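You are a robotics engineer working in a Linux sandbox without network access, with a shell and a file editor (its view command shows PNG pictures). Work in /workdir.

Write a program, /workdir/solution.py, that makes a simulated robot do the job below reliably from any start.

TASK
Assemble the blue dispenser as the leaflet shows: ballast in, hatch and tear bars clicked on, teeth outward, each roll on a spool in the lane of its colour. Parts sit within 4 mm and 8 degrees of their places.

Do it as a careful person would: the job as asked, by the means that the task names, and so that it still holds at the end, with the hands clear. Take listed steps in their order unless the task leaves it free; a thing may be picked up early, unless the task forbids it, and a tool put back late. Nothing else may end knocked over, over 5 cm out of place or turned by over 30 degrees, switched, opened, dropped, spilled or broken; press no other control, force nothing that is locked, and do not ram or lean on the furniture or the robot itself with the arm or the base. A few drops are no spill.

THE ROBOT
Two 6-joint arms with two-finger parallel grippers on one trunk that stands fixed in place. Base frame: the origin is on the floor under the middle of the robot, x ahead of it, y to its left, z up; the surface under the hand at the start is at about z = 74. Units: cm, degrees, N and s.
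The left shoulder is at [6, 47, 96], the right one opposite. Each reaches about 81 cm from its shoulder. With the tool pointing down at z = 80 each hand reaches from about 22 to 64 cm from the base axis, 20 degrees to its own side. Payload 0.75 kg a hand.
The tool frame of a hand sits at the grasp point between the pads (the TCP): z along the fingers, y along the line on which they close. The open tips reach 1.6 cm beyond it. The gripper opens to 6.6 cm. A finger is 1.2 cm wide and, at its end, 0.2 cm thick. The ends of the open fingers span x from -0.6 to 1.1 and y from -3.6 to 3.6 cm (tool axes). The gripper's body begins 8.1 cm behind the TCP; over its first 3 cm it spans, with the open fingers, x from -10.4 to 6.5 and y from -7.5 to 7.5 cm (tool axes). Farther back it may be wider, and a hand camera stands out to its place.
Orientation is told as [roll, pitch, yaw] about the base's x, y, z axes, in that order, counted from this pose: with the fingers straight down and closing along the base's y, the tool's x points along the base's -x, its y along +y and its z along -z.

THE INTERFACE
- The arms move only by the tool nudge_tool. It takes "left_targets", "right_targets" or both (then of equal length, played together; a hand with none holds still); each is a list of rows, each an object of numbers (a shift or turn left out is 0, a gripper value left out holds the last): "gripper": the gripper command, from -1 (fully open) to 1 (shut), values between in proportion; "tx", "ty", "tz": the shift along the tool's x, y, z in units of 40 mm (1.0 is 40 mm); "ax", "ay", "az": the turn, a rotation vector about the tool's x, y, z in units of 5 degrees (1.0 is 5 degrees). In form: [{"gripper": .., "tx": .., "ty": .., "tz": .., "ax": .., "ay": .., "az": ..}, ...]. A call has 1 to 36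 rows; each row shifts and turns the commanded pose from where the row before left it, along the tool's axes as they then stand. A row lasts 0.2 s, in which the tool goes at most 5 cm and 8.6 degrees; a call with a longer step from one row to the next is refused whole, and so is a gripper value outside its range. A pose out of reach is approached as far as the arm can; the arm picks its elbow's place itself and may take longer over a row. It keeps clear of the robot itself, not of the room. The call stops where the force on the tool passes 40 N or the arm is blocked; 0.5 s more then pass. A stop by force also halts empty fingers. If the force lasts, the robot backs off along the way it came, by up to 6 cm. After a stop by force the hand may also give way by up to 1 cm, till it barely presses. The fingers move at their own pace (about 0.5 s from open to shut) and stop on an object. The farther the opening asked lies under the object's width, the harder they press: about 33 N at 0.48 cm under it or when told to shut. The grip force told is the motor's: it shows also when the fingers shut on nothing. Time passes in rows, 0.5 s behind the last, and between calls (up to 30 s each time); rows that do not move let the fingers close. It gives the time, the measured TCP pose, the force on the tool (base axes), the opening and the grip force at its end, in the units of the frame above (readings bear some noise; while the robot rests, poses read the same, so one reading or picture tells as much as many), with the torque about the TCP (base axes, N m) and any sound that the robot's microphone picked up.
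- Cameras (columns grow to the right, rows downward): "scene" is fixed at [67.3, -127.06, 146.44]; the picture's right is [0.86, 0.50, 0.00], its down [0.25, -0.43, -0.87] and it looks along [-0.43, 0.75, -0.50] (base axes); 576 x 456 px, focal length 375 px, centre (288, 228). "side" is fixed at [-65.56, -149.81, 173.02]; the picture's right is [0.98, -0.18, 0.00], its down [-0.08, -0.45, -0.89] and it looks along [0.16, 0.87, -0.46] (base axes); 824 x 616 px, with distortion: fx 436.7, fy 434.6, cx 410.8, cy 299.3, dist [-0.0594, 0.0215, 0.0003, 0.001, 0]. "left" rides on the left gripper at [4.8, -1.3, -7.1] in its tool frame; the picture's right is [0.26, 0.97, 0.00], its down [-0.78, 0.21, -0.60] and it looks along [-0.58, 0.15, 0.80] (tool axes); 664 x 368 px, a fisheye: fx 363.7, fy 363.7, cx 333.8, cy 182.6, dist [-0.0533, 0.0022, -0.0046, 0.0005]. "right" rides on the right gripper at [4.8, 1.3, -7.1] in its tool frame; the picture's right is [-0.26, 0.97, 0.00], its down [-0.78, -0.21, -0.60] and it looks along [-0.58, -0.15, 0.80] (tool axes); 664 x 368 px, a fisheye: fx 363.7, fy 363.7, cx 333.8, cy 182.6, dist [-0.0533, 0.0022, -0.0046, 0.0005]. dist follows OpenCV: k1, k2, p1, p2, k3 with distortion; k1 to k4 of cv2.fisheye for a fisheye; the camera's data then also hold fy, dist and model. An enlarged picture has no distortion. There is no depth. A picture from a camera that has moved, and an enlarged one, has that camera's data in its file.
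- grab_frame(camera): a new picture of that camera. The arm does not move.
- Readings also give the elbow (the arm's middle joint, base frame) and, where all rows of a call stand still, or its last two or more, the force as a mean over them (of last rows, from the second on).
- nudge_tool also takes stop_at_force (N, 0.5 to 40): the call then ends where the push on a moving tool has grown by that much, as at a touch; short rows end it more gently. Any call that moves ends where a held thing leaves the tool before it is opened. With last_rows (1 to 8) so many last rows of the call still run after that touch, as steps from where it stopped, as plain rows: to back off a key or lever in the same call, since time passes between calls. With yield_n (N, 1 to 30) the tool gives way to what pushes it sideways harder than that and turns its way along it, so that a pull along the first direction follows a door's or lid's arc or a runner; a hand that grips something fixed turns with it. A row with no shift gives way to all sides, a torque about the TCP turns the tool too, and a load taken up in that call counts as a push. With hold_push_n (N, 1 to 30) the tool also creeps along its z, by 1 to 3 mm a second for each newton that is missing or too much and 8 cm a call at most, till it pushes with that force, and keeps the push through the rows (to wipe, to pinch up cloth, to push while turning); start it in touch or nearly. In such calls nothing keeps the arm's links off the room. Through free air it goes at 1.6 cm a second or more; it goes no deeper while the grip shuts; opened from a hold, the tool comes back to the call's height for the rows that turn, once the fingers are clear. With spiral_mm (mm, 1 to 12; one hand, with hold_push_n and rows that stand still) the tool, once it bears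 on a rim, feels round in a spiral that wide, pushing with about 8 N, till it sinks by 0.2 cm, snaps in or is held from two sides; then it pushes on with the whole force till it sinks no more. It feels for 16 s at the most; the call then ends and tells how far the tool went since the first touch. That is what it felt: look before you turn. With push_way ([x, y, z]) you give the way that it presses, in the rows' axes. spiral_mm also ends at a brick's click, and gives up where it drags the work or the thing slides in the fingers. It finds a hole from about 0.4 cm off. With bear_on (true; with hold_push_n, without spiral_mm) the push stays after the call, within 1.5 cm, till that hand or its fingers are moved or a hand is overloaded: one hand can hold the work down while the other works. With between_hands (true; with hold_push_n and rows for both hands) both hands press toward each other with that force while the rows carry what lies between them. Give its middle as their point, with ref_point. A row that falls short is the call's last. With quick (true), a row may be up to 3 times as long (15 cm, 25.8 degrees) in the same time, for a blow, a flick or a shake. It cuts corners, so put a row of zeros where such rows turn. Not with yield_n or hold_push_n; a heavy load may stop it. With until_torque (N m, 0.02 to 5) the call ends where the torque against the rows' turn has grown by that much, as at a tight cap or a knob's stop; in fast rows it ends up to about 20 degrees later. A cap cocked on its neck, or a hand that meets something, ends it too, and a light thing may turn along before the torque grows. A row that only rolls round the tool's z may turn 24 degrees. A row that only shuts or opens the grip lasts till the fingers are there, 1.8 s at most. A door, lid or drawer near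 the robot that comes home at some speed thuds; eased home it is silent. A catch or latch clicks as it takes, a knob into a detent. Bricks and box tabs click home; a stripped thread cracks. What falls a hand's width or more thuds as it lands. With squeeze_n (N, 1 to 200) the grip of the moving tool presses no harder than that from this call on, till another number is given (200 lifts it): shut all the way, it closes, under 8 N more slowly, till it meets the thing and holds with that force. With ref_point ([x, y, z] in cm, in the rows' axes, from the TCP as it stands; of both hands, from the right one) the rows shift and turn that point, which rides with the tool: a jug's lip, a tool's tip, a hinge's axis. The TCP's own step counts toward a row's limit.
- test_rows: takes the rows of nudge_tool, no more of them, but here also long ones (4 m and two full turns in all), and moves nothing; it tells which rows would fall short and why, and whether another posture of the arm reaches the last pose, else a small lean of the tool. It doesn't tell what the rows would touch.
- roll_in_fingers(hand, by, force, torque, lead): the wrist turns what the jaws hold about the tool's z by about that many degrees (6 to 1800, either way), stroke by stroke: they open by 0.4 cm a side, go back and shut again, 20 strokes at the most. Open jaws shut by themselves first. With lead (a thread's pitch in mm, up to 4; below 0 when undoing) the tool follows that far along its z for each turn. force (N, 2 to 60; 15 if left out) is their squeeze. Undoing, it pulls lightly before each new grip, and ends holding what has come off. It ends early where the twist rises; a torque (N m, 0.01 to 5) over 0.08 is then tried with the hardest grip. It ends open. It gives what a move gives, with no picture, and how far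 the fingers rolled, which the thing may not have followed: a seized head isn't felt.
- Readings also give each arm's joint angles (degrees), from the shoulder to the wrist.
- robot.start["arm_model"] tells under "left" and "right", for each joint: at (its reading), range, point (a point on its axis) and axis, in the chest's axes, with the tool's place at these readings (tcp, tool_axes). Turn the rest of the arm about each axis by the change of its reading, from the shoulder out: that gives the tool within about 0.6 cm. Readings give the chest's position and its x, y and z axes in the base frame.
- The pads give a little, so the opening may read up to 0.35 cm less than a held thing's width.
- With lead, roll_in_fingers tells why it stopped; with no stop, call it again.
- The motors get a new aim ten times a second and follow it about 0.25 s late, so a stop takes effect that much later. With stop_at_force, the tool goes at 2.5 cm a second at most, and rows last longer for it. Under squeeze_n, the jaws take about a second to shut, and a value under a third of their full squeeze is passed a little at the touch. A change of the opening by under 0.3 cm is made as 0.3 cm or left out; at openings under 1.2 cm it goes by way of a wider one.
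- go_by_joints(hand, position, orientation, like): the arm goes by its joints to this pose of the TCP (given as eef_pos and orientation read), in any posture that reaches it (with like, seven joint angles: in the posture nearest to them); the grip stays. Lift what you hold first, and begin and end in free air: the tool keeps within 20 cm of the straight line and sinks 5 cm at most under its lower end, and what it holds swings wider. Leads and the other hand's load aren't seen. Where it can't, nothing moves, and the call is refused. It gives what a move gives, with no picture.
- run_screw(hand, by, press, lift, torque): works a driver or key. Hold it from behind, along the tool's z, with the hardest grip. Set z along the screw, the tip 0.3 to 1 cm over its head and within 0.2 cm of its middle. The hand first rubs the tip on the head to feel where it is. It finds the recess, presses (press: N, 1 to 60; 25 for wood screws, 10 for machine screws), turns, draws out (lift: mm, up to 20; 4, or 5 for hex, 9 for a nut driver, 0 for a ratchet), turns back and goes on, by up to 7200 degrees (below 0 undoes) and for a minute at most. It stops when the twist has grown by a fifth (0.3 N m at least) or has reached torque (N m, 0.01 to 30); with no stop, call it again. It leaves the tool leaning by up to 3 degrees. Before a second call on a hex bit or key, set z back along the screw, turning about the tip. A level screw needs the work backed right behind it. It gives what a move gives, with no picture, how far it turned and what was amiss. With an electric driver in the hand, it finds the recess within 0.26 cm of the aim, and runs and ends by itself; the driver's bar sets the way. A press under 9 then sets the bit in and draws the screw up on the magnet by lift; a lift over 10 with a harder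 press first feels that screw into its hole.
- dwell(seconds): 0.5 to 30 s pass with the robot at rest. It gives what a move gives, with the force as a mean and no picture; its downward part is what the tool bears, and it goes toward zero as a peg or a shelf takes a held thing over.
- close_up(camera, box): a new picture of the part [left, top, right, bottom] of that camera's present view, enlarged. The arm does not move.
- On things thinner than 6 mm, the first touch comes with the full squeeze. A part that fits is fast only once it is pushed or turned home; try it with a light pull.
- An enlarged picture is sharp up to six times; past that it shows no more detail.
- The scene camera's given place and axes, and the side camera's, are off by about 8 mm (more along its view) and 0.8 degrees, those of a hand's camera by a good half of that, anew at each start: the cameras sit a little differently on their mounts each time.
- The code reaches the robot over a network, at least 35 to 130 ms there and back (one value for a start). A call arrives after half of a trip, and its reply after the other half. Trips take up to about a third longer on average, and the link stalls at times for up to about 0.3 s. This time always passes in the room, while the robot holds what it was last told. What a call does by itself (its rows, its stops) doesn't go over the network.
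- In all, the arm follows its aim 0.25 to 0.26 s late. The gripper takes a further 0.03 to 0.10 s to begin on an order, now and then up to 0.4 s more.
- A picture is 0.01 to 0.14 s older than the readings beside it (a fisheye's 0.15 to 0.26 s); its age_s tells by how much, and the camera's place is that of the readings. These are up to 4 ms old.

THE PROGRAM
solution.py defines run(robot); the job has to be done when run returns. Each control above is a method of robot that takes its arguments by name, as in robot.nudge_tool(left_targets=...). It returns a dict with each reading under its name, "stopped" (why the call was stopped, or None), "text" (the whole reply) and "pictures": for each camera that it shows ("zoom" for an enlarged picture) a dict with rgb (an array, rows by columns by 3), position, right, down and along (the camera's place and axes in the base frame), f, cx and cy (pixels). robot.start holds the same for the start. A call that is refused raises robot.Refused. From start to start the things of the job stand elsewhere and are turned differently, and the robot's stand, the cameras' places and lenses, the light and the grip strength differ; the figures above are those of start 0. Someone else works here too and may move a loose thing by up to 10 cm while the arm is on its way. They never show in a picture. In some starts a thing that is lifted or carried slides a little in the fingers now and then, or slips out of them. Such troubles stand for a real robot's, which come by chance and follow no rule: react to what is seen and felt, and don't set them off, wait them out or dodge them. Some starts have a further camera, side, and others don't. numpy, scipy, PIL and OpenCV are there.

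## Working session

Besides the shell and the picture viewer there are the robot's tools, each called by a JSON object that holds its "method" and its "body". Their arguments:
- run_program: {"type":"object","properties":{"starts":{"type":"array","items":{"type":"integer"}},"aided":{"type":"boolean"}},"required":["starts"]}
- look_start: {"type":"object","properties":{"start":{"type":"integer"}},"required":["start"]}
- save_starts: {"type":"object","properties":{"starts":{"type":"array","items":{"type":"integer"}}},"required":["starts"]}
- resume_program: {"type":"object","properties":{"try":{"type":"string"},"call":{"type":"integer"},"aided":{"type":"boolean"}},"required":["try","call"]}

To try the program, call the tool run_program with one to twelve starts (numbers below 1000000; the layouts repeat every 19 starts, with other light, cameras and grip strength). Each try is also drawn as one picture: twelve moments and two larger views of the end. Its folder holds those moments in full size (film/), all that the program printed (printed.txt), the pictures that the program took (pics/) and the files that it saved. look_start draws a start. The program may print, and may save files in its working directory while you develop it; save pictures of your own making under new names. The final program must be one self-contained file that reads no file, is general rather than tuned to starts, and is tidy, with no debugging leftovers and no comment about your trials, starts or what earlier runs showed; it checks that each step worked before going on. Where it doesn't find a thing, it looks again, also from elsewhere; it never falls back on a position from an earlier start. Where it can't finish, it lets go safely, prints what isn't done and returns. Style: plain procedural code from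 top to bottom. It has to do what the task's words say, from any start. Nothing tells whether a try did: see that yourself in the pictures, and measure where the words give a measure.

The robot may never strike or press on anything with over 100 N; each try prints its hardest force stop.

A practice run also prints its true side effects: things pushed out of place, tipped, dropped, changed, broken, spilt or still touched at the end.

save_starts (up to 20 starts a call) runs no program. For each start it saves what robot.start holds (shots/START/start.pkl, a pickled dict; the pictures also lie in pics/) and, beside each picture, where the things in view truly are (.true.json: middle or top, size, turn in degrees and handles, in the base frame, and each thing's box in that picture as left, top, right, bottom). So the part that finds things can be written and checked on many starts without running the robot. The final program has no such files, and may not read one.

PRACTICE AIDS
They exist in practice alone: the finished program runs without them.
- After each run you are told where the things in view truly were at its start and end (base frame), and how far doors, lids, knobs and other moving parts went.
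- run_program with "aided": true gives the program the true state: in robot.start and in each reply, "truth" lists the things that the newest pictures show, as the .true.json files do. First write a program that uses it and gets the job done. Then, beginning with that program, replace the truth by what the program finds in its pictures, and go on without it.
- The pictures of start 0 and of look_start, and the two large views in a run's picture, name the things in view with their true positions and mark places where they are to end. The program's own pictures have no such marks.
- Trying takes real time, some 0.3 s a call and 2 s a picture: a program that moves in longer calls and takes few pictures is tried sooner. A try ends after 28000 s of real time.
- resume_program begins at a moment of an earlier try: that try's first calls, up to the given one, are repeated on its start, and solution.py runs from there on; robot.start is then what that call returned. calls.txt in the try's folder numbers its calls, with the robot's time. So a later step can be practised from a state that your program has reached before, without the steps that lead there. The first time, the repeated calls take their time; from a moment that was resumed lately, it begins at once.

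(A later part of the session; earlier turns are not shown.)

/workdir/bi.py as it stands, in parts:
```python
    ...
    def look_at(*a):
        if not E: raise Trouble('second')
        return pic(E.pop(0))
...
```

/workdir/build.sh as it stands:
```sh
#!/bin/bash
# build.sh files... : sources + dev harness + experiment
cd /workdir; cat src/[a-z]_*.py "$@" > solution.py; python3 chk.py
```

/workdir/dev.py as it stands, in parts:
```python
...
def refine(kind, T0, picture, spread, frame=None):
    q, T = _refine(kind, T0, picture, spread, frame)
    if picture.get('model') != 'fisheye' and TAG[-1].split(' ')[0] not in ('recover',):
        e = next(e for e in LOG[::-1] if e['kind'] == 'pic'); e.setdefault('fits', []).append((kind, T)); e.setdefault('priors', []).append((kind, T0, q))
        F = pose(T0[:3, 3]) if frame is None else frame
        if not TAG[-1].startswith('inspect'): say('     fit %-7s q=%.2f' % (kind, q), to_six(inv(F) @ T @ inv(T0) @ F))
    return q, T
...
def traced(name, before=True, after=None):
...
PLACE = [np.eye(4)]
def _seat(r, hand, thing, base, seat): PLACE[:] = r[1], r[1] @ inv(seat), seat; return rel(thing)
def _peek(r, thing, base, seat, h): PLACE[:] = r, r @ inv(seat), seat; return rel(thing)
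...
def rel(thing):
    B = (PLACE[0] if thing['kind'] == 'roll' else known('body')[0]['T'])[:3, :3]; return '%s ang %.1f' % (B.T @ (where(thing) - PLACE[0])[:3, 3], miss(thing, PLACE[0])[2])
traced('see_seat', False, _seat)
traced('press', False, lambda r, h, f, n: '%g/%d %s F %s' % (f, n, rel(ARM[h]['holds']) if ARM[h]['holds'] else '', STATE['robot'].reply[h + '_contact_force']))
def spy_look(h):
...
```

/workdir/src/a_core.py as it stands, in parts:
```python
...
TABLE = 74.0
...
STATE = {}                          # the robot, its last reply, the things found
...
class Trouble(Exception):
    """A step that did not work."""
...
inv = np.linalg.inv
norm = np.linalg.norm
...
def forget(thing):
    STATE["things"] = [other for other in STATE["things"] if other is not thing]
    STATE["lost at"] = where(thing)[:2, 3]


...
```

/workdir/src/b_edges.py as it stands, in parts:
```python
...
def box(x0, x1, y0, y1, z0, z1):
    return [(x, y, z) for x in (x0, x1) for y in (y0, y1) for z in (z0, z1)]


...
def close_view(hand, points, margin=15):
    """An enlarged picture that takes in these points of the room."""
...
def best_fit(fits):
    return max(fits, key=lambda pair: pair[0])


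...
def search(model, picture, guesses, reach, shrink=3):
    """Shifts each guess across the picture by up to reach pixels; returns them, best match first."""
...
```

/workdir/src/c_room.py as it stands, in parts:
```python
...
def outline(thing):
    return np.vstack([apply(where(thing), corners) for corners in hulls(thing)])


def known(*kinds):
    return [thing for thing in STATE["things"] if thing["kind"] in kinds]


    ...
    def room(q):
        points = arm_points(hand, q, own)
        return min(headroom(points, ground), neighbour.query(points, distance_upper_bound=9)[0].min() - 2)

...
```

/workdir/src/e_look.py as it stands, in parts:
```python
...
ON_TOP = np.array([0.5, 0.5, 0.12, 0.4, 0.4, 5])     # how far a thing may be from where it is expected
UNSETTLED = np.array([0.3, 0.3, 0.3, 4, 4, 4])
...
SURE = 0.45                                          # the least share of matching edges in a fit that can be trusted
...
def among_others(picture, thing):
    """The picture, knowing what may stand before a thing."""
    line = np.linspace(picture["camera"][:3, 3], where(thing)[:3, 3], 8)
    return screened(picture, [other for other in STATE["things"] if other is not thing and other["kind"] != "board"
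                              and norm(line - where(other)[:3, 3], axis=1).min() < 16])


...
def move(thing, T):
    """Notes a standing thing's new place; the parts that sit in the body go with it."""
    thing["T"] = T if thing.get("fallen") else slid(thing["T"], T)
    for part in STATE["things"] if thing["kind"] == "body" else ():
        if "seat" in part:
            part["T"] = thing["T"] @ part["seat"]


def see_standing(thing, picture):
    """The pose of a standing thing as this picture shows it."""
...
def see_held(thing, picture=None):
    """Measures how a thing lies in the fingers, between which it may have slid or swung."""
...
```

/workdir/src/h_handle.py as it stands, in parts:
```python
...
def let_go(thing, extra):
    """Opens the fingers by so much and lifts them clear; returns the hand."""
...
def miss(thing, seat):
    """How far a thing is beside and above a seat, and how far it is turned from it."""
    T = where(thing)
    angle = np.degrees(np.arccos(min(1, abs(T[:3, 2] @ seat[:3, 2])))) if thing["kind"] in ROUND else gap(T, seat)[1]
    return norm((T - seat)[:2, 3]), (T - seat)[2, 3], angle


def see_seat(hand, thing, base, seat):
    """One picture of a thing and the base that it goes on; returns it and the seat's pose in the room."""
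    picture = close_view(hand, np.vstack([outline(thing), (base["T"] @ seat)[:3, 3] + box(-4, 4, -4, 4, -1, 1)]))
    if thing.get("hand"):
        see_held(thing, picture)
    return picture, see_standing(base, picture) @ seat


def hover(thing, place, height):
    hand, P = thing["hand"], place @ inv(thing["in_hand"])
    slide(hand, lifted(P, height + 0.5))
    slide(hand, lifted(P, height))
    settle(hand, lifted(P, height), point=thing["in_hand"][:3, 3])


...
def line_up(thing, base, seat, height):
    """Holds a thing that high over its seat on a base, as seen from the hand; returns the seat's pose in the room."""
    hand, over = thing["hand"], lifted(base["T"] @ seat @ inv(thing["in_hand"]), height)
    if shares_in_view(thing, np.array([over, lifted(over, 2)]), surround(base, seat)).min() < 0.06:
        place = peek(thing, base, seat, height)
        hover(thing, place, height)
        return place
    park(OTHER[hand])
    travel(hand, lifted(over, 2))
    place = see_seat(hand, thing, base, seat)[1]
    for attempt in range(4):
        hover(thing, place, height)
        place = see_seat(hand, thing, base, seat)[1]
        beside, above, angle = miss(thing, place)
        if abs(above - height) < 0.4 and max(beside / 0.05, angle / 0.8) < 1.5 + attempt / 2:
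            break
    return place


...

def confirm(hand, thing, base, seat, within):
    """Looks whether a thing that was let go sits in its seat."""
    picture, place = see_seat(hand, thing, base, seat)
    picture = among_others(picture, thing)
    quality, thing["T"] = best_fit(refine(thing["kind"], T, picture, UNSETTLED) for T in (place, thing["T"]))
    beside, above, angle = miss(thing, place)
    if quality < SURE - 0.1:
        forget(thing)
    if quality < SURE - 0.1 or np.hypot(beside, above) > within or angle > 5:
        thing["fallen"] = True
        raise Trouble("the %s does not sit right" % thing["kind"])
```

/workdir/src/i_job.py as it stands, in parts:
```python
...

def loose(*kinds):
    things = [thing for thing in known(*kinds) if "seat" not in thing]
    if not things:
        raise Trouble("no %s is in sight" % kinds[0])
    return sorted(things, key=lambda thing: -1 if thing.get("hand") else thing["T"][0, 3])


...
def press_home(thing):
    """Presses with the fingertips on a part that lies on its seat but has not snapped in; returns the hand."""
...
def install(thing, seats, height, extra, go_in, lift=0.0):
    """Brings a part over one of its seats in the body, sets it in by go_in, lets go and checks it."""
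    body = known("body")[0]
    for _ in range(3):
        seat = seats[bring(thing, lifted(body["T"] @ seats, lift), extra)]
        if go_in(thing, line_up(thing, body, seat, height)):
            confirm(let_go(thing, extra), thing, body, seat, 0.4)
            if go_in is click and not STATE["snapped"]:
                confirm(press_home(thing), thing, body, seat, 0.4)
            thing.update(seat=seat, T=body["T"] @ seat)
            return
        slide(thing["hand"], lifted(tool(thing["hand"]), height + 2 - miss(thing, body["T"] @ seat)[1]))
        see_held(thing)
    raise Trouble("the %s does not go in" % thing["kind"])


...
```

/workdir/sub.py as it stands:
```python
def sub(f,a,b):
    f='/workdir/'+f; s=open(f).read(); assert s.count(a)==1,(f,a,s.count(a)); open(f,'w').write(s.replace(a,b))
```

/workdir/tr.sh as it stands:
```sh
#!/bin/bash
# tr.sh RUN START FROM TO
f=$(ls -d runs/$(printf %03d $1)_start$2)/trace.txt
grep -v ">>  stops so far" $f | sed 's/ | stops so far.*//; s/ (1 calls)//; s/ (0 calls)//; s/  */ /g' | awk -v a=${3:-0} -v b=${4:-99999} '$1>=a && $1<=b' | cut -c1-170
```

```bash
cd /workdir && cat > e.py <<'E'
from sub import sub
sub('src/h_handle.py', '''def see_seat(hand, thing, base, seat):
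    """One picture of a thing and the base that it goes on; returns it and the seat's pose in the room."""
    picture = close_view(hand, np.vstack([outline(thing), (base["T"] @ seat)[:3, 3] + box(-4, 4, -4, 4, -1, 1)]))
    if thing.get("hand"):
        see_held(thing, picture)
    return picture, see_standing(base, picture) @ seat
''', '''def seat_view(hand, thing, place):
    return close_view(hand, np.vstack([outline(thing), place[:3, 3] + box(-4, 4, -4, 4, -1, 1)]))


def see_seat(thing, base, seat):
    """Measures a held thing and the base that it goes on in one picture; returns the seat's pose in the room."""
    picture = seat_view(thing["hand"], thing, base["T"] @ seat)
    see_held(thing, picture)
    return see_standing(base, picture) @ seat
''')
sub('src/h_handle.py', '''    place = see_seat(hand, thing, base, seat)[1]
    for attempt in range(4):
        hover(thing, place, height)
        place = see_seat(hand, thing, base, seat)[1]
''', '''    place = see_seat(thing, base, seat)
    for attempt in range(4):
        hover(thing, place, height)
        place = see_seat(thing, base, seat)
''')
s=open('src/h_handle.py').read()
s=s[:s.index('def confirm(')]+'''def misfit(thing, place, picture):
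    """How far a picture shows a thing from its place, in shares of what is allowed; infinite if it does not show it.
    The distance from the camera is the least sure, and counts half."""
    quality, T = best_fit(refine(thing["kind"], guess, among_others(picture, thing), UNSETTLED) for guess in (place, thing["T"]))
    if quality < SURE - 0.1:
        return np.inf
    thing["T"], shift, ray = T, (T - place)[:3, 3], (place - picture["camera"])[:3, 3]
    return max(norm(shift - ray * (shift @ ray) / (2 * ray @ ray)) / 0.35, miss(thing, place)[2] / 5)


def confirm(hand, thing, seat):
    """Looks whether a thing that was let go sits in its seat in the body, in doubt once more from elsewhere."""
    body = known("body")[0]
    picture = seat_view(hand, thing, body["T"] @ seat)
    quality, T = refine("body", body["T"], among_others(picture, body), ON_TOP)
    if quality >= SURE and misfit(thing, T @ seat, picture) < 1:
        return move(body, T)
    picture = look_at(thing["T"][:3, 3], 11, 25)
    share = misfit(thing, see_standing(body, picture) @ seat, picture)
    if share == np.inf:
        forget(thing)
    if share > 1.15:
        thing["fallen"] = True
        raise Trouble("the %s does not sit right" % thing["kind"])
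'''
open('src/h_handle.py','w').write(s)
sub('src/i_job.py','confirm(let_go(thing, extra), thing, body, seat, 0.4)','confirm(let_go(thing, extra), thing, seat)')
sub('src/i_job.py','confirm(press_home(thing), thing, body, seat, 0.4)','confirm(press_home(thing), thing, seat)')
sub('src/i_job.py','''def loose(*kinds):
''','''def loose(*kinds):
    """The things of these kinds that are not built in: first one that is held or lies on the body, then the nearest."""
''')
sub('src/i_job.py','key=lambda thing: -1 if thing.get("hand") else thing["T"][0, 3])','key=lambda thing: (not thing.get("hand"), thing["T"][2, 3] < TABLE + 3, thing["T"][0, 3]))')
sub('dev.py','def _seat(r, hand, thing, base, seat): PLACE[:] = r[1], r[1] @ inv(seat), seat; return rel(thing)','def _seat(r, thing, base, seat): PLACE[:] = r, r @ inv(seat), seat; return rel(thing)')
sub('dev.py',"traced('see_seat', False, _seat)","traced('see_seat', False, _seat)\ntraced('misfit', False, lambda r, *a: '%.2f' % r)")
E
python3 e.py && cat > x.py <<'E'
STOP_AT_RECOVER = 12
_misfit = misfit
def misfit(thing, place, picture):
    r = _misfit(thing, place, picture)
    STATE['second'] = not STATE.get('second')
    return 2.0 if STATE['second'] else r
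E
./build.sh dev.py x.py
```

```text
unused: ['STOP_AT_RECOVER']
```

{"method": "run_program", "body": {"starts": [76,78,80,85,86,88,89,90,94,77,87,92], "aided": true}}

```text
start 76: the program ran to its end; ended at 1010 s after 470 calls; force stops 0; side effects: none; picture: runs/034_start76/film.png
truly, at the start (base frame, cm): blue dispenser body middle [48.7, 1.8, 78.6], turned -70.0 degrees; axle spool middle [38.2, 17.6, 76.7], turned 97.0 degrees; cream stay tape roll middle [70.7, -33.5, 75.5], turned 12.0 degrees; axle spool middle [50.8, 33.2, 76.2], turned -39.0 degrees; purple stay tape roll middle [65.6, 34.3, 75.5], turned -18.0 degrees; axle spool middle [58.1, 20.0, 76.7], turned 97.0 degrees; red stay tape roll middle [30.2, 27.9, 75.5], turned 94.0 degrees; iron ballast weight middle [56.1, -29.0, 75.0], turned 65.0 degrees; steel tear bar middle [37.4, -25.6, 74.5], turned 122.0 degrees; steel tear bar middle [41.0, -14.9, 74.5], turned 68.0 degrees; steel tear bar middle [55.4, -17.5, 74.5], turned 159.0 degrees; black ballast hatch middle [65.8, -18.3, 74.9], turned 50.0 degrees; spool board middle [48.2, 18.8, 74.6], turned -83.0 degrees
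truly, at the end (base frame, cm): blue dispenser body middle [48.6, 1.8, 78.6], turned -70.0 degrees; axle spool middle [50.3, 8.2, 81.2], turned -161.0 degrees; cream stay tape roll middle [50.3, 8.1, 81.1], turned -161.0 degrees; axle spool middle [53.9, -2.1, 81.2], turned -160.0 degrees; purple stay tape roll middle [52.1, 3.0, 81.1], turned -161.0 degrees; axle spool middle [52.1, 3.2, 81.2], turned 19.0 degrees; red stay tape roll middle [53.9, -2.1, 81.1], turned 20.0 degrees; iron ballast weight middle [43.4, 0.0, 76.4], turned 109.0 degrees; steel tear bar middle [41.3, -6.8, 81.8], turned -70.0 degrees; steel tear bar middle [37.5, 3.8, 81.8], turned -70.0 degrees; steel tear bar middle [39.4, -1.5, 81.8], turned -71.0 degrees; black ballast hatch middle [43.5, 0.0, 78.5], turned 110.0 degrees; long partition middle [50.4, -60.9, 76.8], turned -82.0 degrees; spool board middle [47.3, 18.9, 74.6], turned -83.0 degrees; long partition middle [54.9, -60.2, 76.8], turned -82.0 degrees; short partition middle [59.3, -59.5, 76.8], turned -82.0 degrees
seated 8 calls 470 real 2145

start 78: the program ran to its end; ended at 1071 s after 519 calls; force stops 1, the hardest at 40 N; side effects: none; picture: runs/034_start78/film.png
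truly, at the start (base frame, cm): blue dispenser body middle [50.1, -2.2, 78.6], turned -97.0 degrees; axle spool middle [45.2, 15.3, 76.7], turned 89.0 degrees; cream stay tape roll middle [73.4, -35.3, 75.5], turned -127.0 degrees; axle spool middle [55.2, 15.0, 76.7], turned 89.0 degrees; purple stay tape roll middle [56.6, 27.5, 75.5], turned 81.0 degrees; axle spool middle [65.2, 14.8, 76.7], turned 89.0 degrees; red stay tape roll middle [40.2, 29.2, 75.5], turned 120.0 degrees; iron ballast weight middle [59.1, -20.6, 75.0], turned -99.0 degrees; steel tear bar middle [50.2, -18.9, 74.5], turned 128.0 degrees; steel tear bar middle [52.0, -31.3, 74.5], turned 127.0 degrees; steel tear bar middle [48.1, -43.7, 74.5], turned 169.0 degrees; black ballast hatch middle [41.0, -22.1, 74.9], turned 101.0 degrees; spool board middle [55.2, 15.0, 74.6], turned -91.0 degrees
truly, at the end (base frame, cm): blue dispenser body middle [50.1, -2.2, 78.6], turned -97.0 degrees; axle spool middle [54.4, 2.8, 81.2], turned 172.0 degrees; cream stay tape roll middle [54.5, 2.8, 81.1], turned -8.0 degrees; axle spool middle [53.8, -2.7, 81.2], turned 174.0 degrees; purple stay tape roll middle [53.8, -2.7, 81.1], turned 174.0 degrees; axle spool middle [53.2, -8.1, 81.2], turned 174.0 degrees; red stay tape roll middle [53.1, -8.1, 81.0], turned 174.0 degrees; iron ballast weight middle [44.8, -1.5, 76.4], turned -97.0 degrees; steel tear bar middle [40.4, -1.0, 81.8], turned -97.0 degrees; steel tear bar middle [41.1, 4.6, 81.8], turned -97.0 degrees; steel tear bar middle [39.7, -6.6, 81.8], turned -97.0 degrees; black ballast hatch middle [44.8, -1.5, 78.5], turned 83.0 degrees; long partition middle [43.9, -64.0, 76.8], turned -91.0 degrees; long partition middle [48.4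, -64.0, 76.8], turned -91.0 degrees; short partition middle [52.9, -64.1, 76.8], turned -91.0 degrees; slotted partition stand middle [52.9, -64.1, 75.0], turned -91.0 degrees
seated 8 calls 519 real 2285

start 80: the program ran to its end; ended at 1114 s after 493 calls; force stops 0; side effects: none; picture: runs/034_start80/film.png
truly, at the start (base frame, cm): blue dispenser body middle [50.7, -0.3, 78.6], turned -99.0 degrees; axle spool middle [43.5, 17.7, 76.7], turned 80.0 degrees; cream stay tape roll middle [52.8, -31.3, 75.5], turned -24.0 degrees; axle spool middle [34.3, 9.2, 76.2], turned -98.0 degrees; purple stay tape roll middle [62.9, 26.4, 75.5], turned 176.0 degrees; axle spool middle [63.3, 14.4, 76.7], turned 80.0 degrees; red stay tape roll middle [40.7, 31.1, 75.5], turned -6.0 degrees; iron ballast weight middle [37.2, -29.5, 75.0], turned 133.0 degrees; steel tear bar middle [37.3, -18.9, 74.5], turned 110.0 degrees; steel tear bar middle [30.6, -17.7, 74.5], turned 82.0 degrees; steel tear bar middle [38.1, -12.2, 74.5], turned -110.0 degrees; black ballast hatch middle [65.5, -9.6, 74.9], turned 79.0 degrees; spool board middle [53.4, 16.1, 74.6], turned -100.0 degrees
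truly, at the end (base frame, cm): blue dispenser body middle [50.6, -0.4, 78.6], turned -98.0 degrees; axle spool middle [55.2, 4.7, 81.2], turned -8.0 degrees; cream stay tape roll middle [55.1, 4.7, 81.1], turned -8.0 degrees; axle spool middle [53.5, -6.6, 81.2], turned 171.0 degrees; purple stay tape roll middle [54.3, -0.9, 81.1], turned -8.0 degrees; axle spool middle [54.3, -0.9, 81.2], turned 172.0 degrees; red stay tape roll middle [53.5, -6.5, 81.0], turned 171.0 degrees; iron ballast weight middle [45.3, 0.5, 76.4], turned -98.0 degrees; steel tear bar middle [40.9, 1.0, 81.8], turned -98.0 degrees; steel tear bar middle [40.1, -4.5, 81.8], turned -99.0 degrees; steel tear bar middle [41.7, 6.5, 81.8], turned -98.0 degrees; black ballast hatch middle [45.3, 0.4, 78.5], turned 82.0 degrees; long partition middle [30.0, -60.0, 76.8], turned -101.0 degrees; long partition middle [34.5, -60.9, 76.8], turned -101.0 degrees; short partition middle [38.9, -61.7, 76.8], turned -101.0 degrees; slotted partition stand middle [38.9, -61.7, 75.0], turned -101.0 degrees
seated 8 calls 493 real 2279

start 85: the program ran to its end; ended at 1066 s after 470 calls; force stops 0; side effects: none; picture: runs/034_start85/film.png
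truly, at the start (base frame, cm): blue dispenser body middle [42.9, -0.1, 78.6], turned -83.0 degrees; axle spool middle [28.9, 14.5, 76.7], turned 93.0 degrees; cream stay tape roll middle [51.9, -40.3, 75.5], turned 179.0 degrees; axle spool middle [38.9, 15.1, 76.7], turned 93.0 degrees; purple stay tape roll middle [55.8, 32.3, 75.5], turned 149.0 degrees; axle spool middle [48.9, 15.7, 76.7], turned 93.0 degrees; red stay tape roll middle [29.7, 26.0, 75.5], turned -84.0 degrees; iron ballast weight middle [34.5, -32.2, 75.0], turned -164.0 degrees; steel tear bar middle [60.6, -16.8, 74.5], turned 140.0 degrees; steel tear bar middle [59.7, -7.8, 74.5], turned -27.0 degrees; steel tear bar middle [41.8, -23.7, 74.5], turned 71.0 degrees; black ballast hatch middle [48.6, -19.7, 74.9], turned 105.0 degrees; spool board middle [38.9, 15.1, 74.6], turned -87.0 degrees
truly, at the end (base frame, cm): blue dispenser body middle [42.9, -0.2, 78.6], turned -83.0 degrees; axle spool middle [46.0, 5.8, 81.2], turned 7.0 degrees; cream stay tape roll middle [46.0, 5.9, 81.1], turned 7.0 degrees; axle spool middle [46.6, 0.5, 81.2], turned 7.0 degrees; purple stay tape roll middle [46.6, 0.5, 81.0], turned -173.0 degrees; axle spool middle [47.3, -5.2, 81.2], turned -173.0 degrees; red stay tape roll middle [47.2, -5.3, 81.1], turned -173.0 degrees; iron ballast weight middle [37.6, -0.8, 76.4], turned -83.0 degrees; steel tear bar middle [32.6, 4.2, 81.8], turned -82.0 degrees; steel tear bar middle [34.0, -6.9, 81.8], turned -83.0 degrees; steel tear bar middle [33.3, -1.4, 81.7], turned -82.0 degrees; black ballast hatch middle [37.6, -0.8, 78.5], turned 97.0 degrees; long partition middle [42.3, -62.7, 76.8], turned -84.0 degrees; long partition middle [46.8, -62.2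, 76.8], turned -84.0 degrees; short partition middle [51.3, -61.7, 76.8], turned -84.0 degrees; spool board middle [38.2, 15.1, 74.6], turned -86.0 degrees
seated 8 calls 470 real 2217

start 86: the program ran to its end; ended at 1217 s after 551 calls; force stops 0; side effects: none; picture: runs/034_start86/film.png
truly, at the start (base frame, cm): blue dispenser body middle [53.5, 0.6, 78.6], turned 4.0 degrees; axle spool middle [32.9, 19.5, 76.7], turned 88.0 degrees; cream stay tape roll middle [54.7, -34.8, 75.5], turned -169.0 degrees; axle spool middle [31.4, 4.6, 76.2], turned 117.0 degrees; purple stay tape roll middle [50.8, 30.8, 75.5], turned -87.0 degrees; axle spool middle [52.9, 19.0, 76.7], turned 88.0 degrees; red stay tape roll middle [35.7, 34.2, 75.5], turned 121.0 degrees; iron ballast weight middle [35.1, -23.4, 75.0], turned -86.0 degrees; steel tear bar middle [45.9, -16.4, 74.5], turned 89.0 degrees; steel tear bar middle [33.8, -39.0, 74.5], turned -71.0 degrees; steel tear bar middle [27.8, -26.8, 74.5], turned -1.0 degrees; black ballast hatch middle [36.2, -13.0, 74.9], turned 9.0 degrees; spool board middle [42.9, 19.2, 74.6], turned -92.0 degrees
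truly, at the end (base frame, cm): blue dispenser body middle [53.4, 0.5, 78.6], turned 3.0 degrees; axle spool middle [47.5, 3.9, 81.2], turned -87.0 degrees; cream stay tape roll middle [47.5, 4.0, 81.1], turned 93.0 degrees; axle spool middle [59.0, 4.5, 81.2], turned -86.0 degrees; purple stay tape roll middle [53.3, 4.2, 81.1], turned -86.0 degrees; axle spool middle [53.3, 4.2, 81.2], turned 94.0 degrees; red stay tape roll middle [59.0, 4.5, 81.1], turned -86.0 degrees; iron ballast weight middle [53.8, -4.8, 76.4], turned -177.0 degrees; steel tear bar middle [59.6, -8.9, 81.8], turned 3.0 degrees; steel tear bar middle [54.0, -9.2, 81.8], turned 3.0 degrees; steel tear bar middle [48.4, -9.5, 81.8], turned 3.0 degrees; black ballast hatch middle [53.7, -4.8, 78.5], turned 3.0 degrees; long partition middle [35.6, -61.2, 76.8], turned -89.0 degrees; long partition middle [40.1, -61.1, 76.8], turned -89.0 degrees; short partition middle [44.6, -61.1, 76.8], turned -89.0 degrees; slotted partition stand middle [44.6, -61.1, 75.0], turned -89.0 degrees
seated 8 calls 551 real 2495

start 88: the program ran to its end; ended at 1266 s after 597 calls; force stops 0; side effects: none; picture: runs/034_start88/film.png
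truly, at the start (base frame, cm): blue dispenser body middle [49.9, -14.9, 78.6], turned -101.0 degrees; axle spool middle [38.1, 3.0, 76.7], turned 101.0 degrees; cream stay tape roll middle [64.9, -47.4, 75.5], turned -23.0 degrees; axle spool middle [34.8, -31.1, 76.2], turned -89.0 degrees; purple stay tape roll middle [66.3, 21.9, 75.5], turned 53.0 degrees; axle spool middle [57.7, 6.9, 76.7], turned 101.0 degrees; red stay tape roll middle [45.0, 19.4, 75.5], turned -7.0 degrees; iron ballast weight middle [50.1, -34.7, 75.0], turned -15.0 degrees; steel tear bar middle [47.4, -41.6, 74.5], turned -50.0 degrees; steel tear bar middle [32.2, -4.5, 74.5], turned 19.0 degrees; steel tear bar middle [33.9, -52.1, 74.5], turned -159.0 degrees; black ballast hatch middle [68.9, -19.0, 74.9], turned 71.0 degrees; spool board middle [47.9, 5.0, 74.6], turned -79.0 degrees
truly, at the end (base frame, cm): blue dispenser body middle [49.8, -14.9, 78.6], turned -100.0 degrees; axle spool middle [54.5, -9.9, 81.2], turned -10.0 degrees; cream stay tape roll middle [54.5, -10.0, 81.0], turned -10.0 degrees; axle spool middle [52.5, -21.3, 81.2], turned 170.0 degrees; purple stay tape roll middle [53.5, -15.7, 81.1], turned 169.0 degrees; axle spool middle [53.5, -15.7, 81.2], turned 170.0 degrees; red stay tape roll middle [52.5, -21.3, 81.0], turned -10.0 degrees; iron ballast weight middle [44.5, -14.0, 76.4], turned 80.0 degrees; steel tear bar middle [40.2, -13.2, 81.8], turned -100.0 degrees; steel tear bar middle [41.2, -7.7, 81.8], turned -100.0 degrees; steel tear bar middle [39.3, -18.7, 81.8], turned -100.0 degrees; black ballast hatch middle [44.5, -14.0, 78.5], turned 80.0 degrees; long partition middle [38.0, -71.8, 76.8], turned -93.0 degrees; long partition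 middle [42.5, -72.0, 76.8], turned -93.0 degrees; short partition middle [47.0, -72.3, 76.8], turned -93.0 degrees; slotted partition stand middle [47.0, -72.3, 75.0], turned -93.0 degrees
Looking again, as the bar is not where it was.
seated 8 calls 597 real 2460

start 89: the program ran to its end; ended at 1145 s after 556 calls; force stops 0; side effects: none; picture: runs/034_start89/film.png
truly, at the start (base frame, cm): blue dispenser body middle [47.5, -0.7, 78.6], turned -11.0 degrees; axle spool middle [41.7, 18.0, 76.7], turned 83.0 degrees; cream stay tape roll middle [54.0, -32.4, 75.5], turned 77.0 degrees; axle spool middle [51.7, 16.7, 76.7], turned 83.0 degrees; purple stay tape roll middle [67.1, 29.1, 75.5], turned -161.0 degrees; axle spool middle [61.6, 15.4, 76.7], turned 83.0 degrees; red stay tape roll middle [50.1, 30.4, 75.5], turned -107.0 degrees; iron ballast weight middle [33.4, -6.4, 75.0], turned 76.0 degrees; steel tear bar middle [44.8, -35.9, 74.5], turned -97.0 degrees; steel tear bar middle [64.5, -34.7, 74.5], turned -51.0 degrees; steel tear bar middle [62.5, -42.5, 74.5], turned 93.0 degrees; black ballast hatch middle [39.1, -19.3, 74.9], turned -51.0 degrees; spool board middle [51.7, 16.7, 74.6], turned -97.0 degrees
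truly, at the end (base frame, cm): blue dispenser body middle [47.5, -0.7, 78.6], turned -11.0 degrees; axle spool middle [42.9, 4.2, 81.2], turned 79.0 degrees; cream stay tape roll middle [43.0, 4.1, 81.1], turned -101.0 degrees; axle spool middle [48.2, 3.1, 81.2], turned -101.0 degrees; purple stay tape roll middle [48.2, 3.1, 81.1], turned -101.0 degrees; axle spool middle [54.0, 1.9, 81.2], turned -101.0 degrees; red stay tape roll middle [54.0, 2.0, 81.0], turned 79.0 degrees; iron ballast weight middle [46.5, -6.0, 76.4], turned 169.0 degrees; steel tear bar middle [45.6, -10.2, 81.8], turned -11.0 degrees; steel tear bar middle [51.1, -11.3, 81.8], turned -11.0 degrees; steel tear bar middle [40.1, -9.1, 81.8], turned -11.0 degrees; black ballast hatch middle [46.5, -5.9, 78.5], turned -11.0 degrees; long partition middle [28.9, -58.3, 76.8], turned -103.0 degrees; long partition middle [33.2, -59.3, 76.8], turned -103.0 degrees; short partition middle [37.6, -60.3, 76.8], turned -103.0 degrees; slotted partition stand middle [37.6, -60.3, 75.0], turned -103.0 degrees
Looking again, as the roll slipped out of the fingers.
seated 8 calls 556 real 2282

start 90: the program ran to its end; ended at 1235 s after 585 calls; force stops 0; side effects: none; picture: runs/034_start90/film.png
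truly, at the start (base frame, cm): blue dispenser body middle [52.4, 7.1, 78.6], turned -66.0 degrees; axle spool middle [37.8, 24.9, 76.7], turned 91.0 degrees; cream stay tape roll middle [51.9, -26.5, 75.5], turned -59.0 degrees; axle spool middle [47.8, 25.2, 76.7], turned 91.0 degrees; purple stay tape roll middle [41.7, 37.8, 75.5], turned -85.0 degrees; axle spool middle [57.8, 25.4, 76.7], turned 91.0 degrees; red stay tape roll middle [26.8, 36.9, 75.5], turned -139.0 degrees; iron ballast weight middle [38.4, -13.5, 75.0], turned -157.0 degrees; steel tear bar middle [35.9, 1.3, 74.5], turned -79.0 degrees; steel tear bar middle [65.2, -21.7, 74.5], turned -164.0 degrees; steel tear bar middle [35.0, -21.0, 74.5], turned 13.0 degrees; black ballast hatch middle [28.1, 6.8, 74.9], turned -75.0 degrees; spool board middle [47.8, 25.2, 74.6], turned -89.0 degrees; dispenser leaflet middle [77.8, 19.0, 87.3], turned -90.0 degrees
truly, at the end (base frame, cm): blue dispenser body middle [52.2, 7.1, 78.6], turned -66.0 degrees; axle spool middle [55.6, 8.6, 81.2], turned -155.0 degrees; cream stay tape roll middle [53.4, 13.7, 81.0], turned -156.0 degrees; axle spool middle [53.3, 13.7, 81.2], turned -156.0 degrees; purple stay tape roll middle [55.6, 8.6, 81.1], turned 25.0 degrees; axle spool middle [57.8, 3.5, 81.2], turned -156.0 degrees; red stay tape roll middle [57.8, 3.5, 81.0], turned 25.0 degrees; iron ballast weight middle [47.4, 4.9, 76.4], turned -66.0 degrees; steel tear bar middle [41.0, 8.3, 81.8], turned -66.0 degrees; steel tear bar middle [43.3, 3.2, 81.8], turned -66.0 degrees; steel tear bar middle [45.5, -1.9, 81.8], turned -66.0 degrees; black ballast hatch middle [47.3, 5.0, 78.5], turned -66.0 degrees; long partition middle [42.8, -52.0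, 76.8], turned -83.0 degrees; long partition middle [47.3, -51.5, 76.8], turned -83.0 degrees; short partition middle [51.7, -51.0, 76.8], turned -83.0 degrees; slotted partition stand middle [51.7, -51.0, 75.0], turned -83.0 degrees
Looking again, as the hatch does not sit right.
seated 8 calls 585 real 2551

start 94: the program ran to its end; ended at 1185 s after 529 calls; force stops 1, the hardest at 40 N; side effects: none; picture: runs/034_start94/film.png
truly, at the start (base frame, cm): blue dispenser body middle [41.9, 2.3, 78.6], turned -99.0 degrees; axle spool middle [36.4, 20.0, 76.7], turned 87.0 degrees; cream stay tape roll middle [54.5, -30.5, 75.5], turned -63.0 degrees; axle spool middle [46.4, 19.5, 76.7], turned 87.0 degrees; purple stay tape roll middle [62.3, 33.4, 75.5], turned -39.0 degrees; axle spool middle [56.4, 19.0, 76.7], turned 87.0 degrees; red stay tape roll middle [34.2, 33.2, 75.5], turned -58.0 degrees; iron ballast weight middle [26.4, -22.9, 75.0], turned -70.0 degrees; steel tear bar middle [29.7, -11.9, 74.5], turned 96.0 degrees; steel tear bar middle [33.8, -38.1, 74.5], turned 82.0 degrees; steel tear bar middle [35.4, -26.8, 74.5], turned 106.0 degrees; black ballast hatch middle [56.4, -15.9, 74.9], turned -148.0 degrees; spool board middle [46.4, 19.5, 74.6], turned -93.0 degrees
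truly, at the end (base frame, cm): blue dispenser body middle [41.7, 2.3, 78.6], turned -99.0 degrees; axle spool middle [45.5, 1.8, 81.2], turned 171.0 degrees; cream stay tape roll middle [46.3, 7.4, 81.1], turned -9.0 degrees; axle spool middle [44.6, -3.7, 81.2], turned -9.0 degrees; purple stay tape roll middle [45.5, 1.8, 81.1], turned -9.0 degrees; axle spool middle [46.3, 7.4, 81.2], turned -9.0 degrees; red stay tape roll middle [44.6, -3.7, 81.1], turned -8.0 degrees; iron ballast weight middle [36.5, 3.3, 76.4], turned -99.0 degrees; steel tear bar middle [31.2, -1.7, 81.8], turned -99.0 degrees; steel tear bar middle [32.1, 3.9, 81.8], turned -99.0 degrees; steel tear bar middle [33.0, 9.4, 81.8], turned -100.0 degrees; black ballast hatch middle [36.4, 3.2, 78.5], turned -99.0 degrees; long partition middle [34.9, -59.7, 76.8], turned -91.0 degrees; long partition middle [39.4, -59.8, 76.8], turned -91.0 degrees; short partition middle [43.9, -59.8, 76.8], turned -91.0 degrees; slotted partition stand middle [43.9, -59.8, 75.0], turned -91.0 degrees
seated 8 calls 529 real 2378

start 77: the program ran to its end; ended at 1313 s after 578 calls; force stops 0; side effects: none; picture: runs/034_start77/film.png
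truly, at the start (base frame, cm): blue dispenser body middle [52.6, -4.6, 78.6], turned -119.0 degrees; axle spool middle [32.7, 3.2, 76.2], turned -172.0 degrees; cream stay tape roll middle [49.4, -38.4, 75.5], turned -5.0 degrees; axle spool middle [55.6, 23.0, 76.2], turned 55.0 degrees; purple stay tape roll middle [71.2, 22.4, 75.5], turned 4.0 degrees; axle spool middle [59.0, 11.5, 76.7], turned 80.0 degrees; red stay tape roll middle [37.2, 28.4, 75.5], turned 44.0 degrees; iron ballast weight middle [53.0, -23.8, 75.0], turned 34.0 degrees; steel tear bar middle [27.2, -10.5, 74.5], turned 9.0 degrees; steel tear bar middle [60.3, -34.3, 74.5], turned -85.0 degrees; steel tear bar middle [41.0, -20.8, 74.5], turned -143.0 degrees; black ballast hatch middle [31.0, -38.7, 74.9], turned -51.0 degrees; spool board middle [49.1, 13.2, 74.6], turned -100.0 degrees
truly, at the end (base frame, cm): blue dispenser body middle [52.6, -4.6, 78.6], turned -118.0 degrees; axle spool middle [53.2, -11.4, 81.2], turned 153.0 degrees; cream stay tape roll middle [58.5, -1.5, 81.0], turned -29.0 degrees; axle spool middle [55.8, -6.6, 81.2], turned 152.0 degrees; purple stay tape roll middle [55.8, -6.6, 81.1], turned 152.0 degrees; axle spool middle [58.6, -1.3, 81.2], turned -29.0 degrees; red stay tape roll middle [53.1, -11.5, 81.1], turned -28.0 degrees; iron ballast weight middle [47.9, -2.1, 76.4], turned 62.0 degrees; steel tear bar middle [41.3, -4.9, 81.8], turned -119.0 degrees; steel tear bar middle [44.0, 0.0, 81.8], turned -118.0 degrees; steel tear bar middle [46.7, 4.9, 81.8], turned -118.0 degrees; black ballast hatch middle [47.9, -2.1, 78.5], turned -118.0 degrees; long partition middle [27.2, -62.5, 76.8], turned -100.0 degrees; long partition middle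 [31.7, -63.2, 76.8], turned -100.0 degrees; short partition middle [36.1, -64.0, 76.8], turned -100.0 degrees; slotted partition stand middle [36.1, -64.0, 75.0], turned -100.0 degrees
Looking again, as the bar is not where it was.
seated 8 calls 578 real 2666

start 87: the program ran to its end; ended at 1056 s after 501 calls; force stops 0; side effects: none; picture: runs/034_start87/film.png
truly, at the start (base frame, cm): blue dispenser body middle [42.4, -6.0, 78.6], turned 87.0 degrees; axle spool middle [38.5, 10.7, 76.7], turned 86.0 degrees; cream stay tape roll middle [66.2, -42.6, 75.5], turned -10.0 degrees; axle spool middle [48.5, 10.0, 76.7], turned 86.0 degrees; purple stay tape roll middle [55.0, 23.5, 75.5], turned 113.0 degrees; axle spool middle [61.9, -9.0, 76.2], turned -109.0 degrees; red stay tape roll middle [37.7, 27.7, 75.5], turned -72.0 degrees; iron ballast weight middle [39.6, -30.0, 75.0], turned -14.0 degrees; steel tear bar middle [34.9, -37.5, 74.5], turned 139.0 degrees; steel tear bar middle [34.6, -23.8, 74.5], turned -50.0 degrees; steel tear bar middle [50.0, -26.0, 74.5], turned 40.0 degrees; black ballast hatch middle [60.8, -21.5, 74.9], turned -29.0 degrees; spool board middle [48.5, 10.0, 74.6], turned -94.0 degrees
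truly, at the end (base frame, cm): blue dispenser body middle [42.3, -6.1, 78.6], turned 87.0 degrees; axle spool middle [38.2, -11.4, 81.2], turned -3.0 degrees; cream stay tape roll middle [38.2, -11.4, 81.1], turned -4.0 degrees; axle spool middle [38.6, -5.8, 81.2], turned 177.0 degrees; purple stay tape roll middle [38.6, -5.8, 81.1], turned 177.0 degrees; axle spool middle [38.9, -0.5, 81.2], turned -3.0 degrees; red stay tape roll middle [38.9, -0.5, 81.0], turned -3.0 degrees; iron ballast weight middle [47.6, -6.3, 76.4], turned -93.0 degrees; steel tear bar middle [52.0, -6.6, 81.8], turned 87.0 degrees; steel tear bar middle [51.7, -12.2, 81.8], turned 87.0 degrees; steel tear bar middle [52.4, -1.0, 81.8], turned 87.0 degrees; black ballast hatch middle [47.7, -6.4, 78.5], turned 87.0 degrees; long partition middle [36.5, -67.4, 76.8], turned -92.0 degrees; long partition middle [41.0, -67.6, 76.8], turned -92.0 degrees; short partition middle [45.5, -67.8, 76.8], turned -92.0 degrees; slotted partition stand middle [45.5, -67.8, 75.0], turned -92.0 degrees
seated 8 calls 501 real 2201

start 92: the program ran to its end; ended at 900 s after 430 calls; force stops 0; side effects: none; picture: runs/034_start92/film.png
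truly, at the start (base frame, cm): blue dispenser body middle [42.3, -4.4, 78.6], turned -103.0 degrees; axle spool middle [37.9, 13.4, 76.7], turned 76.0 degrees; cream stay tape roll middle [61.4, -29.6, 75.5], turned -78.0 degrees; axle spool middle [47.6, 11.1, 76.7], turned 76.0 degrees; purple stay tape roll middle [64.5, 23.2, 75.5], turned -81.0 degrees; axle spool middle [57.3, 8.7, 76.7], turned 76.0 degrees; red stay tape roll middle [38.8, 28.1, 75.5], turned 159.0 degrees; iron ballast weight middle [31.0, -23.2, 75.0], turned 75.0 degrees; steel tear bar middle [35.6, -35.4, 74.5], turned -147.0 degrees; steel tear bar middle [41.9, -29.5, 74.5], turned -166.0 degrees; steel tear bar middle [28.3, -38.8, 74.5], turned -173.0 degrees; black ballast hatch middle [46.9, -22.3, 74.9], turned -33.0 degrees; spool board middle [47.6, 11.1, 74.6], turned -104.0 degrees
truly, at the end (base frame, cm): blue dispenser body middle [42.3, -4.4, 78.6], turned -103.0 degrees; axle spool middle [47.2, 0.3, 81.2], turned -13.0 degrees; cream stay tape roll middle [47.2, 0.3, 81.0], turned -13.0 degrees; axle spool middle [45.9, -5.1, 81.2], turned -13.0 degrees; purple stay tape roll middle [45.9, -5.2, 81.0], turned -13.0 degrees; axle spool middle [44.7, -10.6, 81.2], turned 167.0 degrees; red stay tape roll middle [44.7, -10.6, 81.0], turned -13.0 degrees; iron ballast weight middle [37.1, -3.2, 76.4], turned 78.0 degrees; steel tear bar middle [31.6, -7.7, 81.8], turned -102.0 degrees; steel tear bar middle [34.0, 3.2, 81.8], turned -102.0 degrees; steel tear bar middle [32.8, -2.3, 81.8], turned -103.0 degrees; black ballast hatch middle [37.1, -3.2, 78.5], turned 77.0 degrees; long partition middle [27.6, -64.0, 76.8], turned -100.0 degrees; long partition middle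 [32.0, -64.8, 76.8], turned -100.0 degrees; short partition middle [36.4, -65.6, 76.8], turned -100.0 degrees; slotted partition stand middle [36.4, -65.6, 75.0], turned -100.0 degrees
seated 8 calls 430 real 1835
```

```bash
cd /workdir; python3 - <<'E'
import glob,re,numpy as np
rows={}
for d in sorted(glob.glob('runs/034_*')):
    kind=None;vals=[]
    for l in open(d+'/trace.txt'):
        m=re.search(r'confirm \w+ (\w+)',l)
        if m and '!!' not in l: kind=m.group(1);vals=[]
        m=re.search(r'misfit (\S+)',l)
        if m:
            vals.append(float(m.group(1)))
            if len(vals)==2:
                rows.setdefault(kind,[]).append(vals)
                if max(vals)>0.8: print(d,l.split()[0],kind,vals)
for k,v in rows.items(): v=np.array(v);print(k,len(v),np.median(v,0),np.percentile(v,90,axis=0),v.max(0))
E
./tr.sh 34 78 | grep -B12 -A12 "passed its" | grep -v settle; echo; ./tr.sh 34 94 | grep -B10 -A10 "passed its" | grep -v settle
```

```text
runs/034_start89 555 reel [0.83, 0.57]
runs/034_start90 110 ballast [0.44, 0.81]
runs/034_start90 144 hatch [0.27, 1.22]
ballast 12 [0.395 0.51 ] [0.449 0.74 ] [0.49 0.81]
hatch 14 [0.25 0.55] [0.367 0.714] [0.47 1.22]
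bar 36 [0.27 0.35] [0.375 0.535] [0.44 0.78]
reel 36 [0.335 0.4  ] [0.575 0.505] [0.83 0.67]
 244 CHECKPOINT
 244 ===== fit_roll real 985 clock 486.7
 244 slip_on roll
 244 plan (7.81 (2.73 right w1.5/t44 15) place 21)
 244 take roll (2.73 right w1.5/t44 15)
 247 fit roll q=1.00 [ 0.28 -0.1 -0.05 -0.03 -0.05 -0.02]
 253 seize 1.50 (6 calls)
 255 fit pinched roll q=0.94 [-0.19 0.06 -0.14 0.97 0.63 -1.54]
 255 plan (-3.44 (0 right w1.5/t43 None) place 21)
 255 peek roll spool [0. 0. 0.] 3.50
 257 fit spool q=0.80 [-0.15 0.07 -0.03 0.16 0.04 -0. ]
 258 >> stopped in row 3 (right hand): the force on the tool passed its limit at 40 N (the readings are from after the stop); the commanded pose is now the measured one s
 260 fit pinched roll q=0.98 [ 0.02 0.06 0.03 -0.26 3.28 -1.04]
 260 peek [-0.15 0.08 5.25] ang 3.3 (5 calls)
 260 over_spool roll [45.5 14.6 76.7]
 274 dip 2.35: [-0.14 0.04 2.27] ang 0.2
 275 dip 1.59: [-0.19 0.08 1.72] ang 0.4
 276 fit roll q=0.89 [-0.04 0.01 0.02 -2.12 1.97 -0.51]
 276 fit roll q=0.90 [-0.03 0. 0.01 3.84 1.99 -0.47]
 276 fit roll q=0.89 [-0.03 0. 0. 9.79 2.02 -0.43]
 276 let_go roll 1.20
 279 push_home roll spool .
 279 fit roll q=0.94 [ 0.22 0.19 0.04 -0.04 0.03 -0. ]

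 111 see_seat [-0.09 0.2 3.2 ] ang 0.5
 115 fit hatch q=0.84 [-0.01 0.05 0.03 -1.61 -0.14 0.27]
 115 fit body q=0.76 [-0.04 -0.01 0.02 -0.17 -0.08 0.28]
 115 see_seat [-0.02 0.06 0.92] ang 1.0
 116 dip -0.05: [0.02 0.02 0.27] ang 0.9
 117 press 4/6 [0.03 0.02 0.27] ang 0.9 F [-0.9, -3.2, 6.4]
 117 before 
 118 bear_down 20 [-0.05 0.04 0.21] ang 3.1 F [6.8, 9.0, 22.1] 
 119 bear_down 27 [-0.09 0.05 0.2 ] ang 5.0 F [8.5, 11.0, 30.7] 
 120 >> stopped in row 10 (right hand): the force on the tool passed its limit at 40 N (the readings are from after the stop); the commanded pose is now the measured one 
 120 bear_down 32 [-0.08 0.04 0.27] ang 6.3 F [-4.3, -7.6, 3.2] 
 121 bear_down 6 [-0.12 0.06 0.26] ang 7.4 F [6.5, 8.6, 10.3] 
 122 fit hatch q=0.88 [ 0.03 0.05 0.02 -1.35 6.36 0.7 ]
 122 let_go hatch 1.00
 124 confirm right hatch [ 0. -5.4 3.3]
 125 fit body q=0.79 [ 0.02 0.02 0.02 -0.19 -0.19 -0.13]
 125 fit hatch q=0.84 [-0.08 -0.11 0.24 0.14 1.18 -0.06]
 125 fit hatch q=0.85 [-0.12 -0.07 0.04 -0.82 2.93 1.16]
 125 misfit 0.47
 128 fit body q=0.73 [ 0.04 0.03 0.01 -0.01 0.01 -0.16]
```

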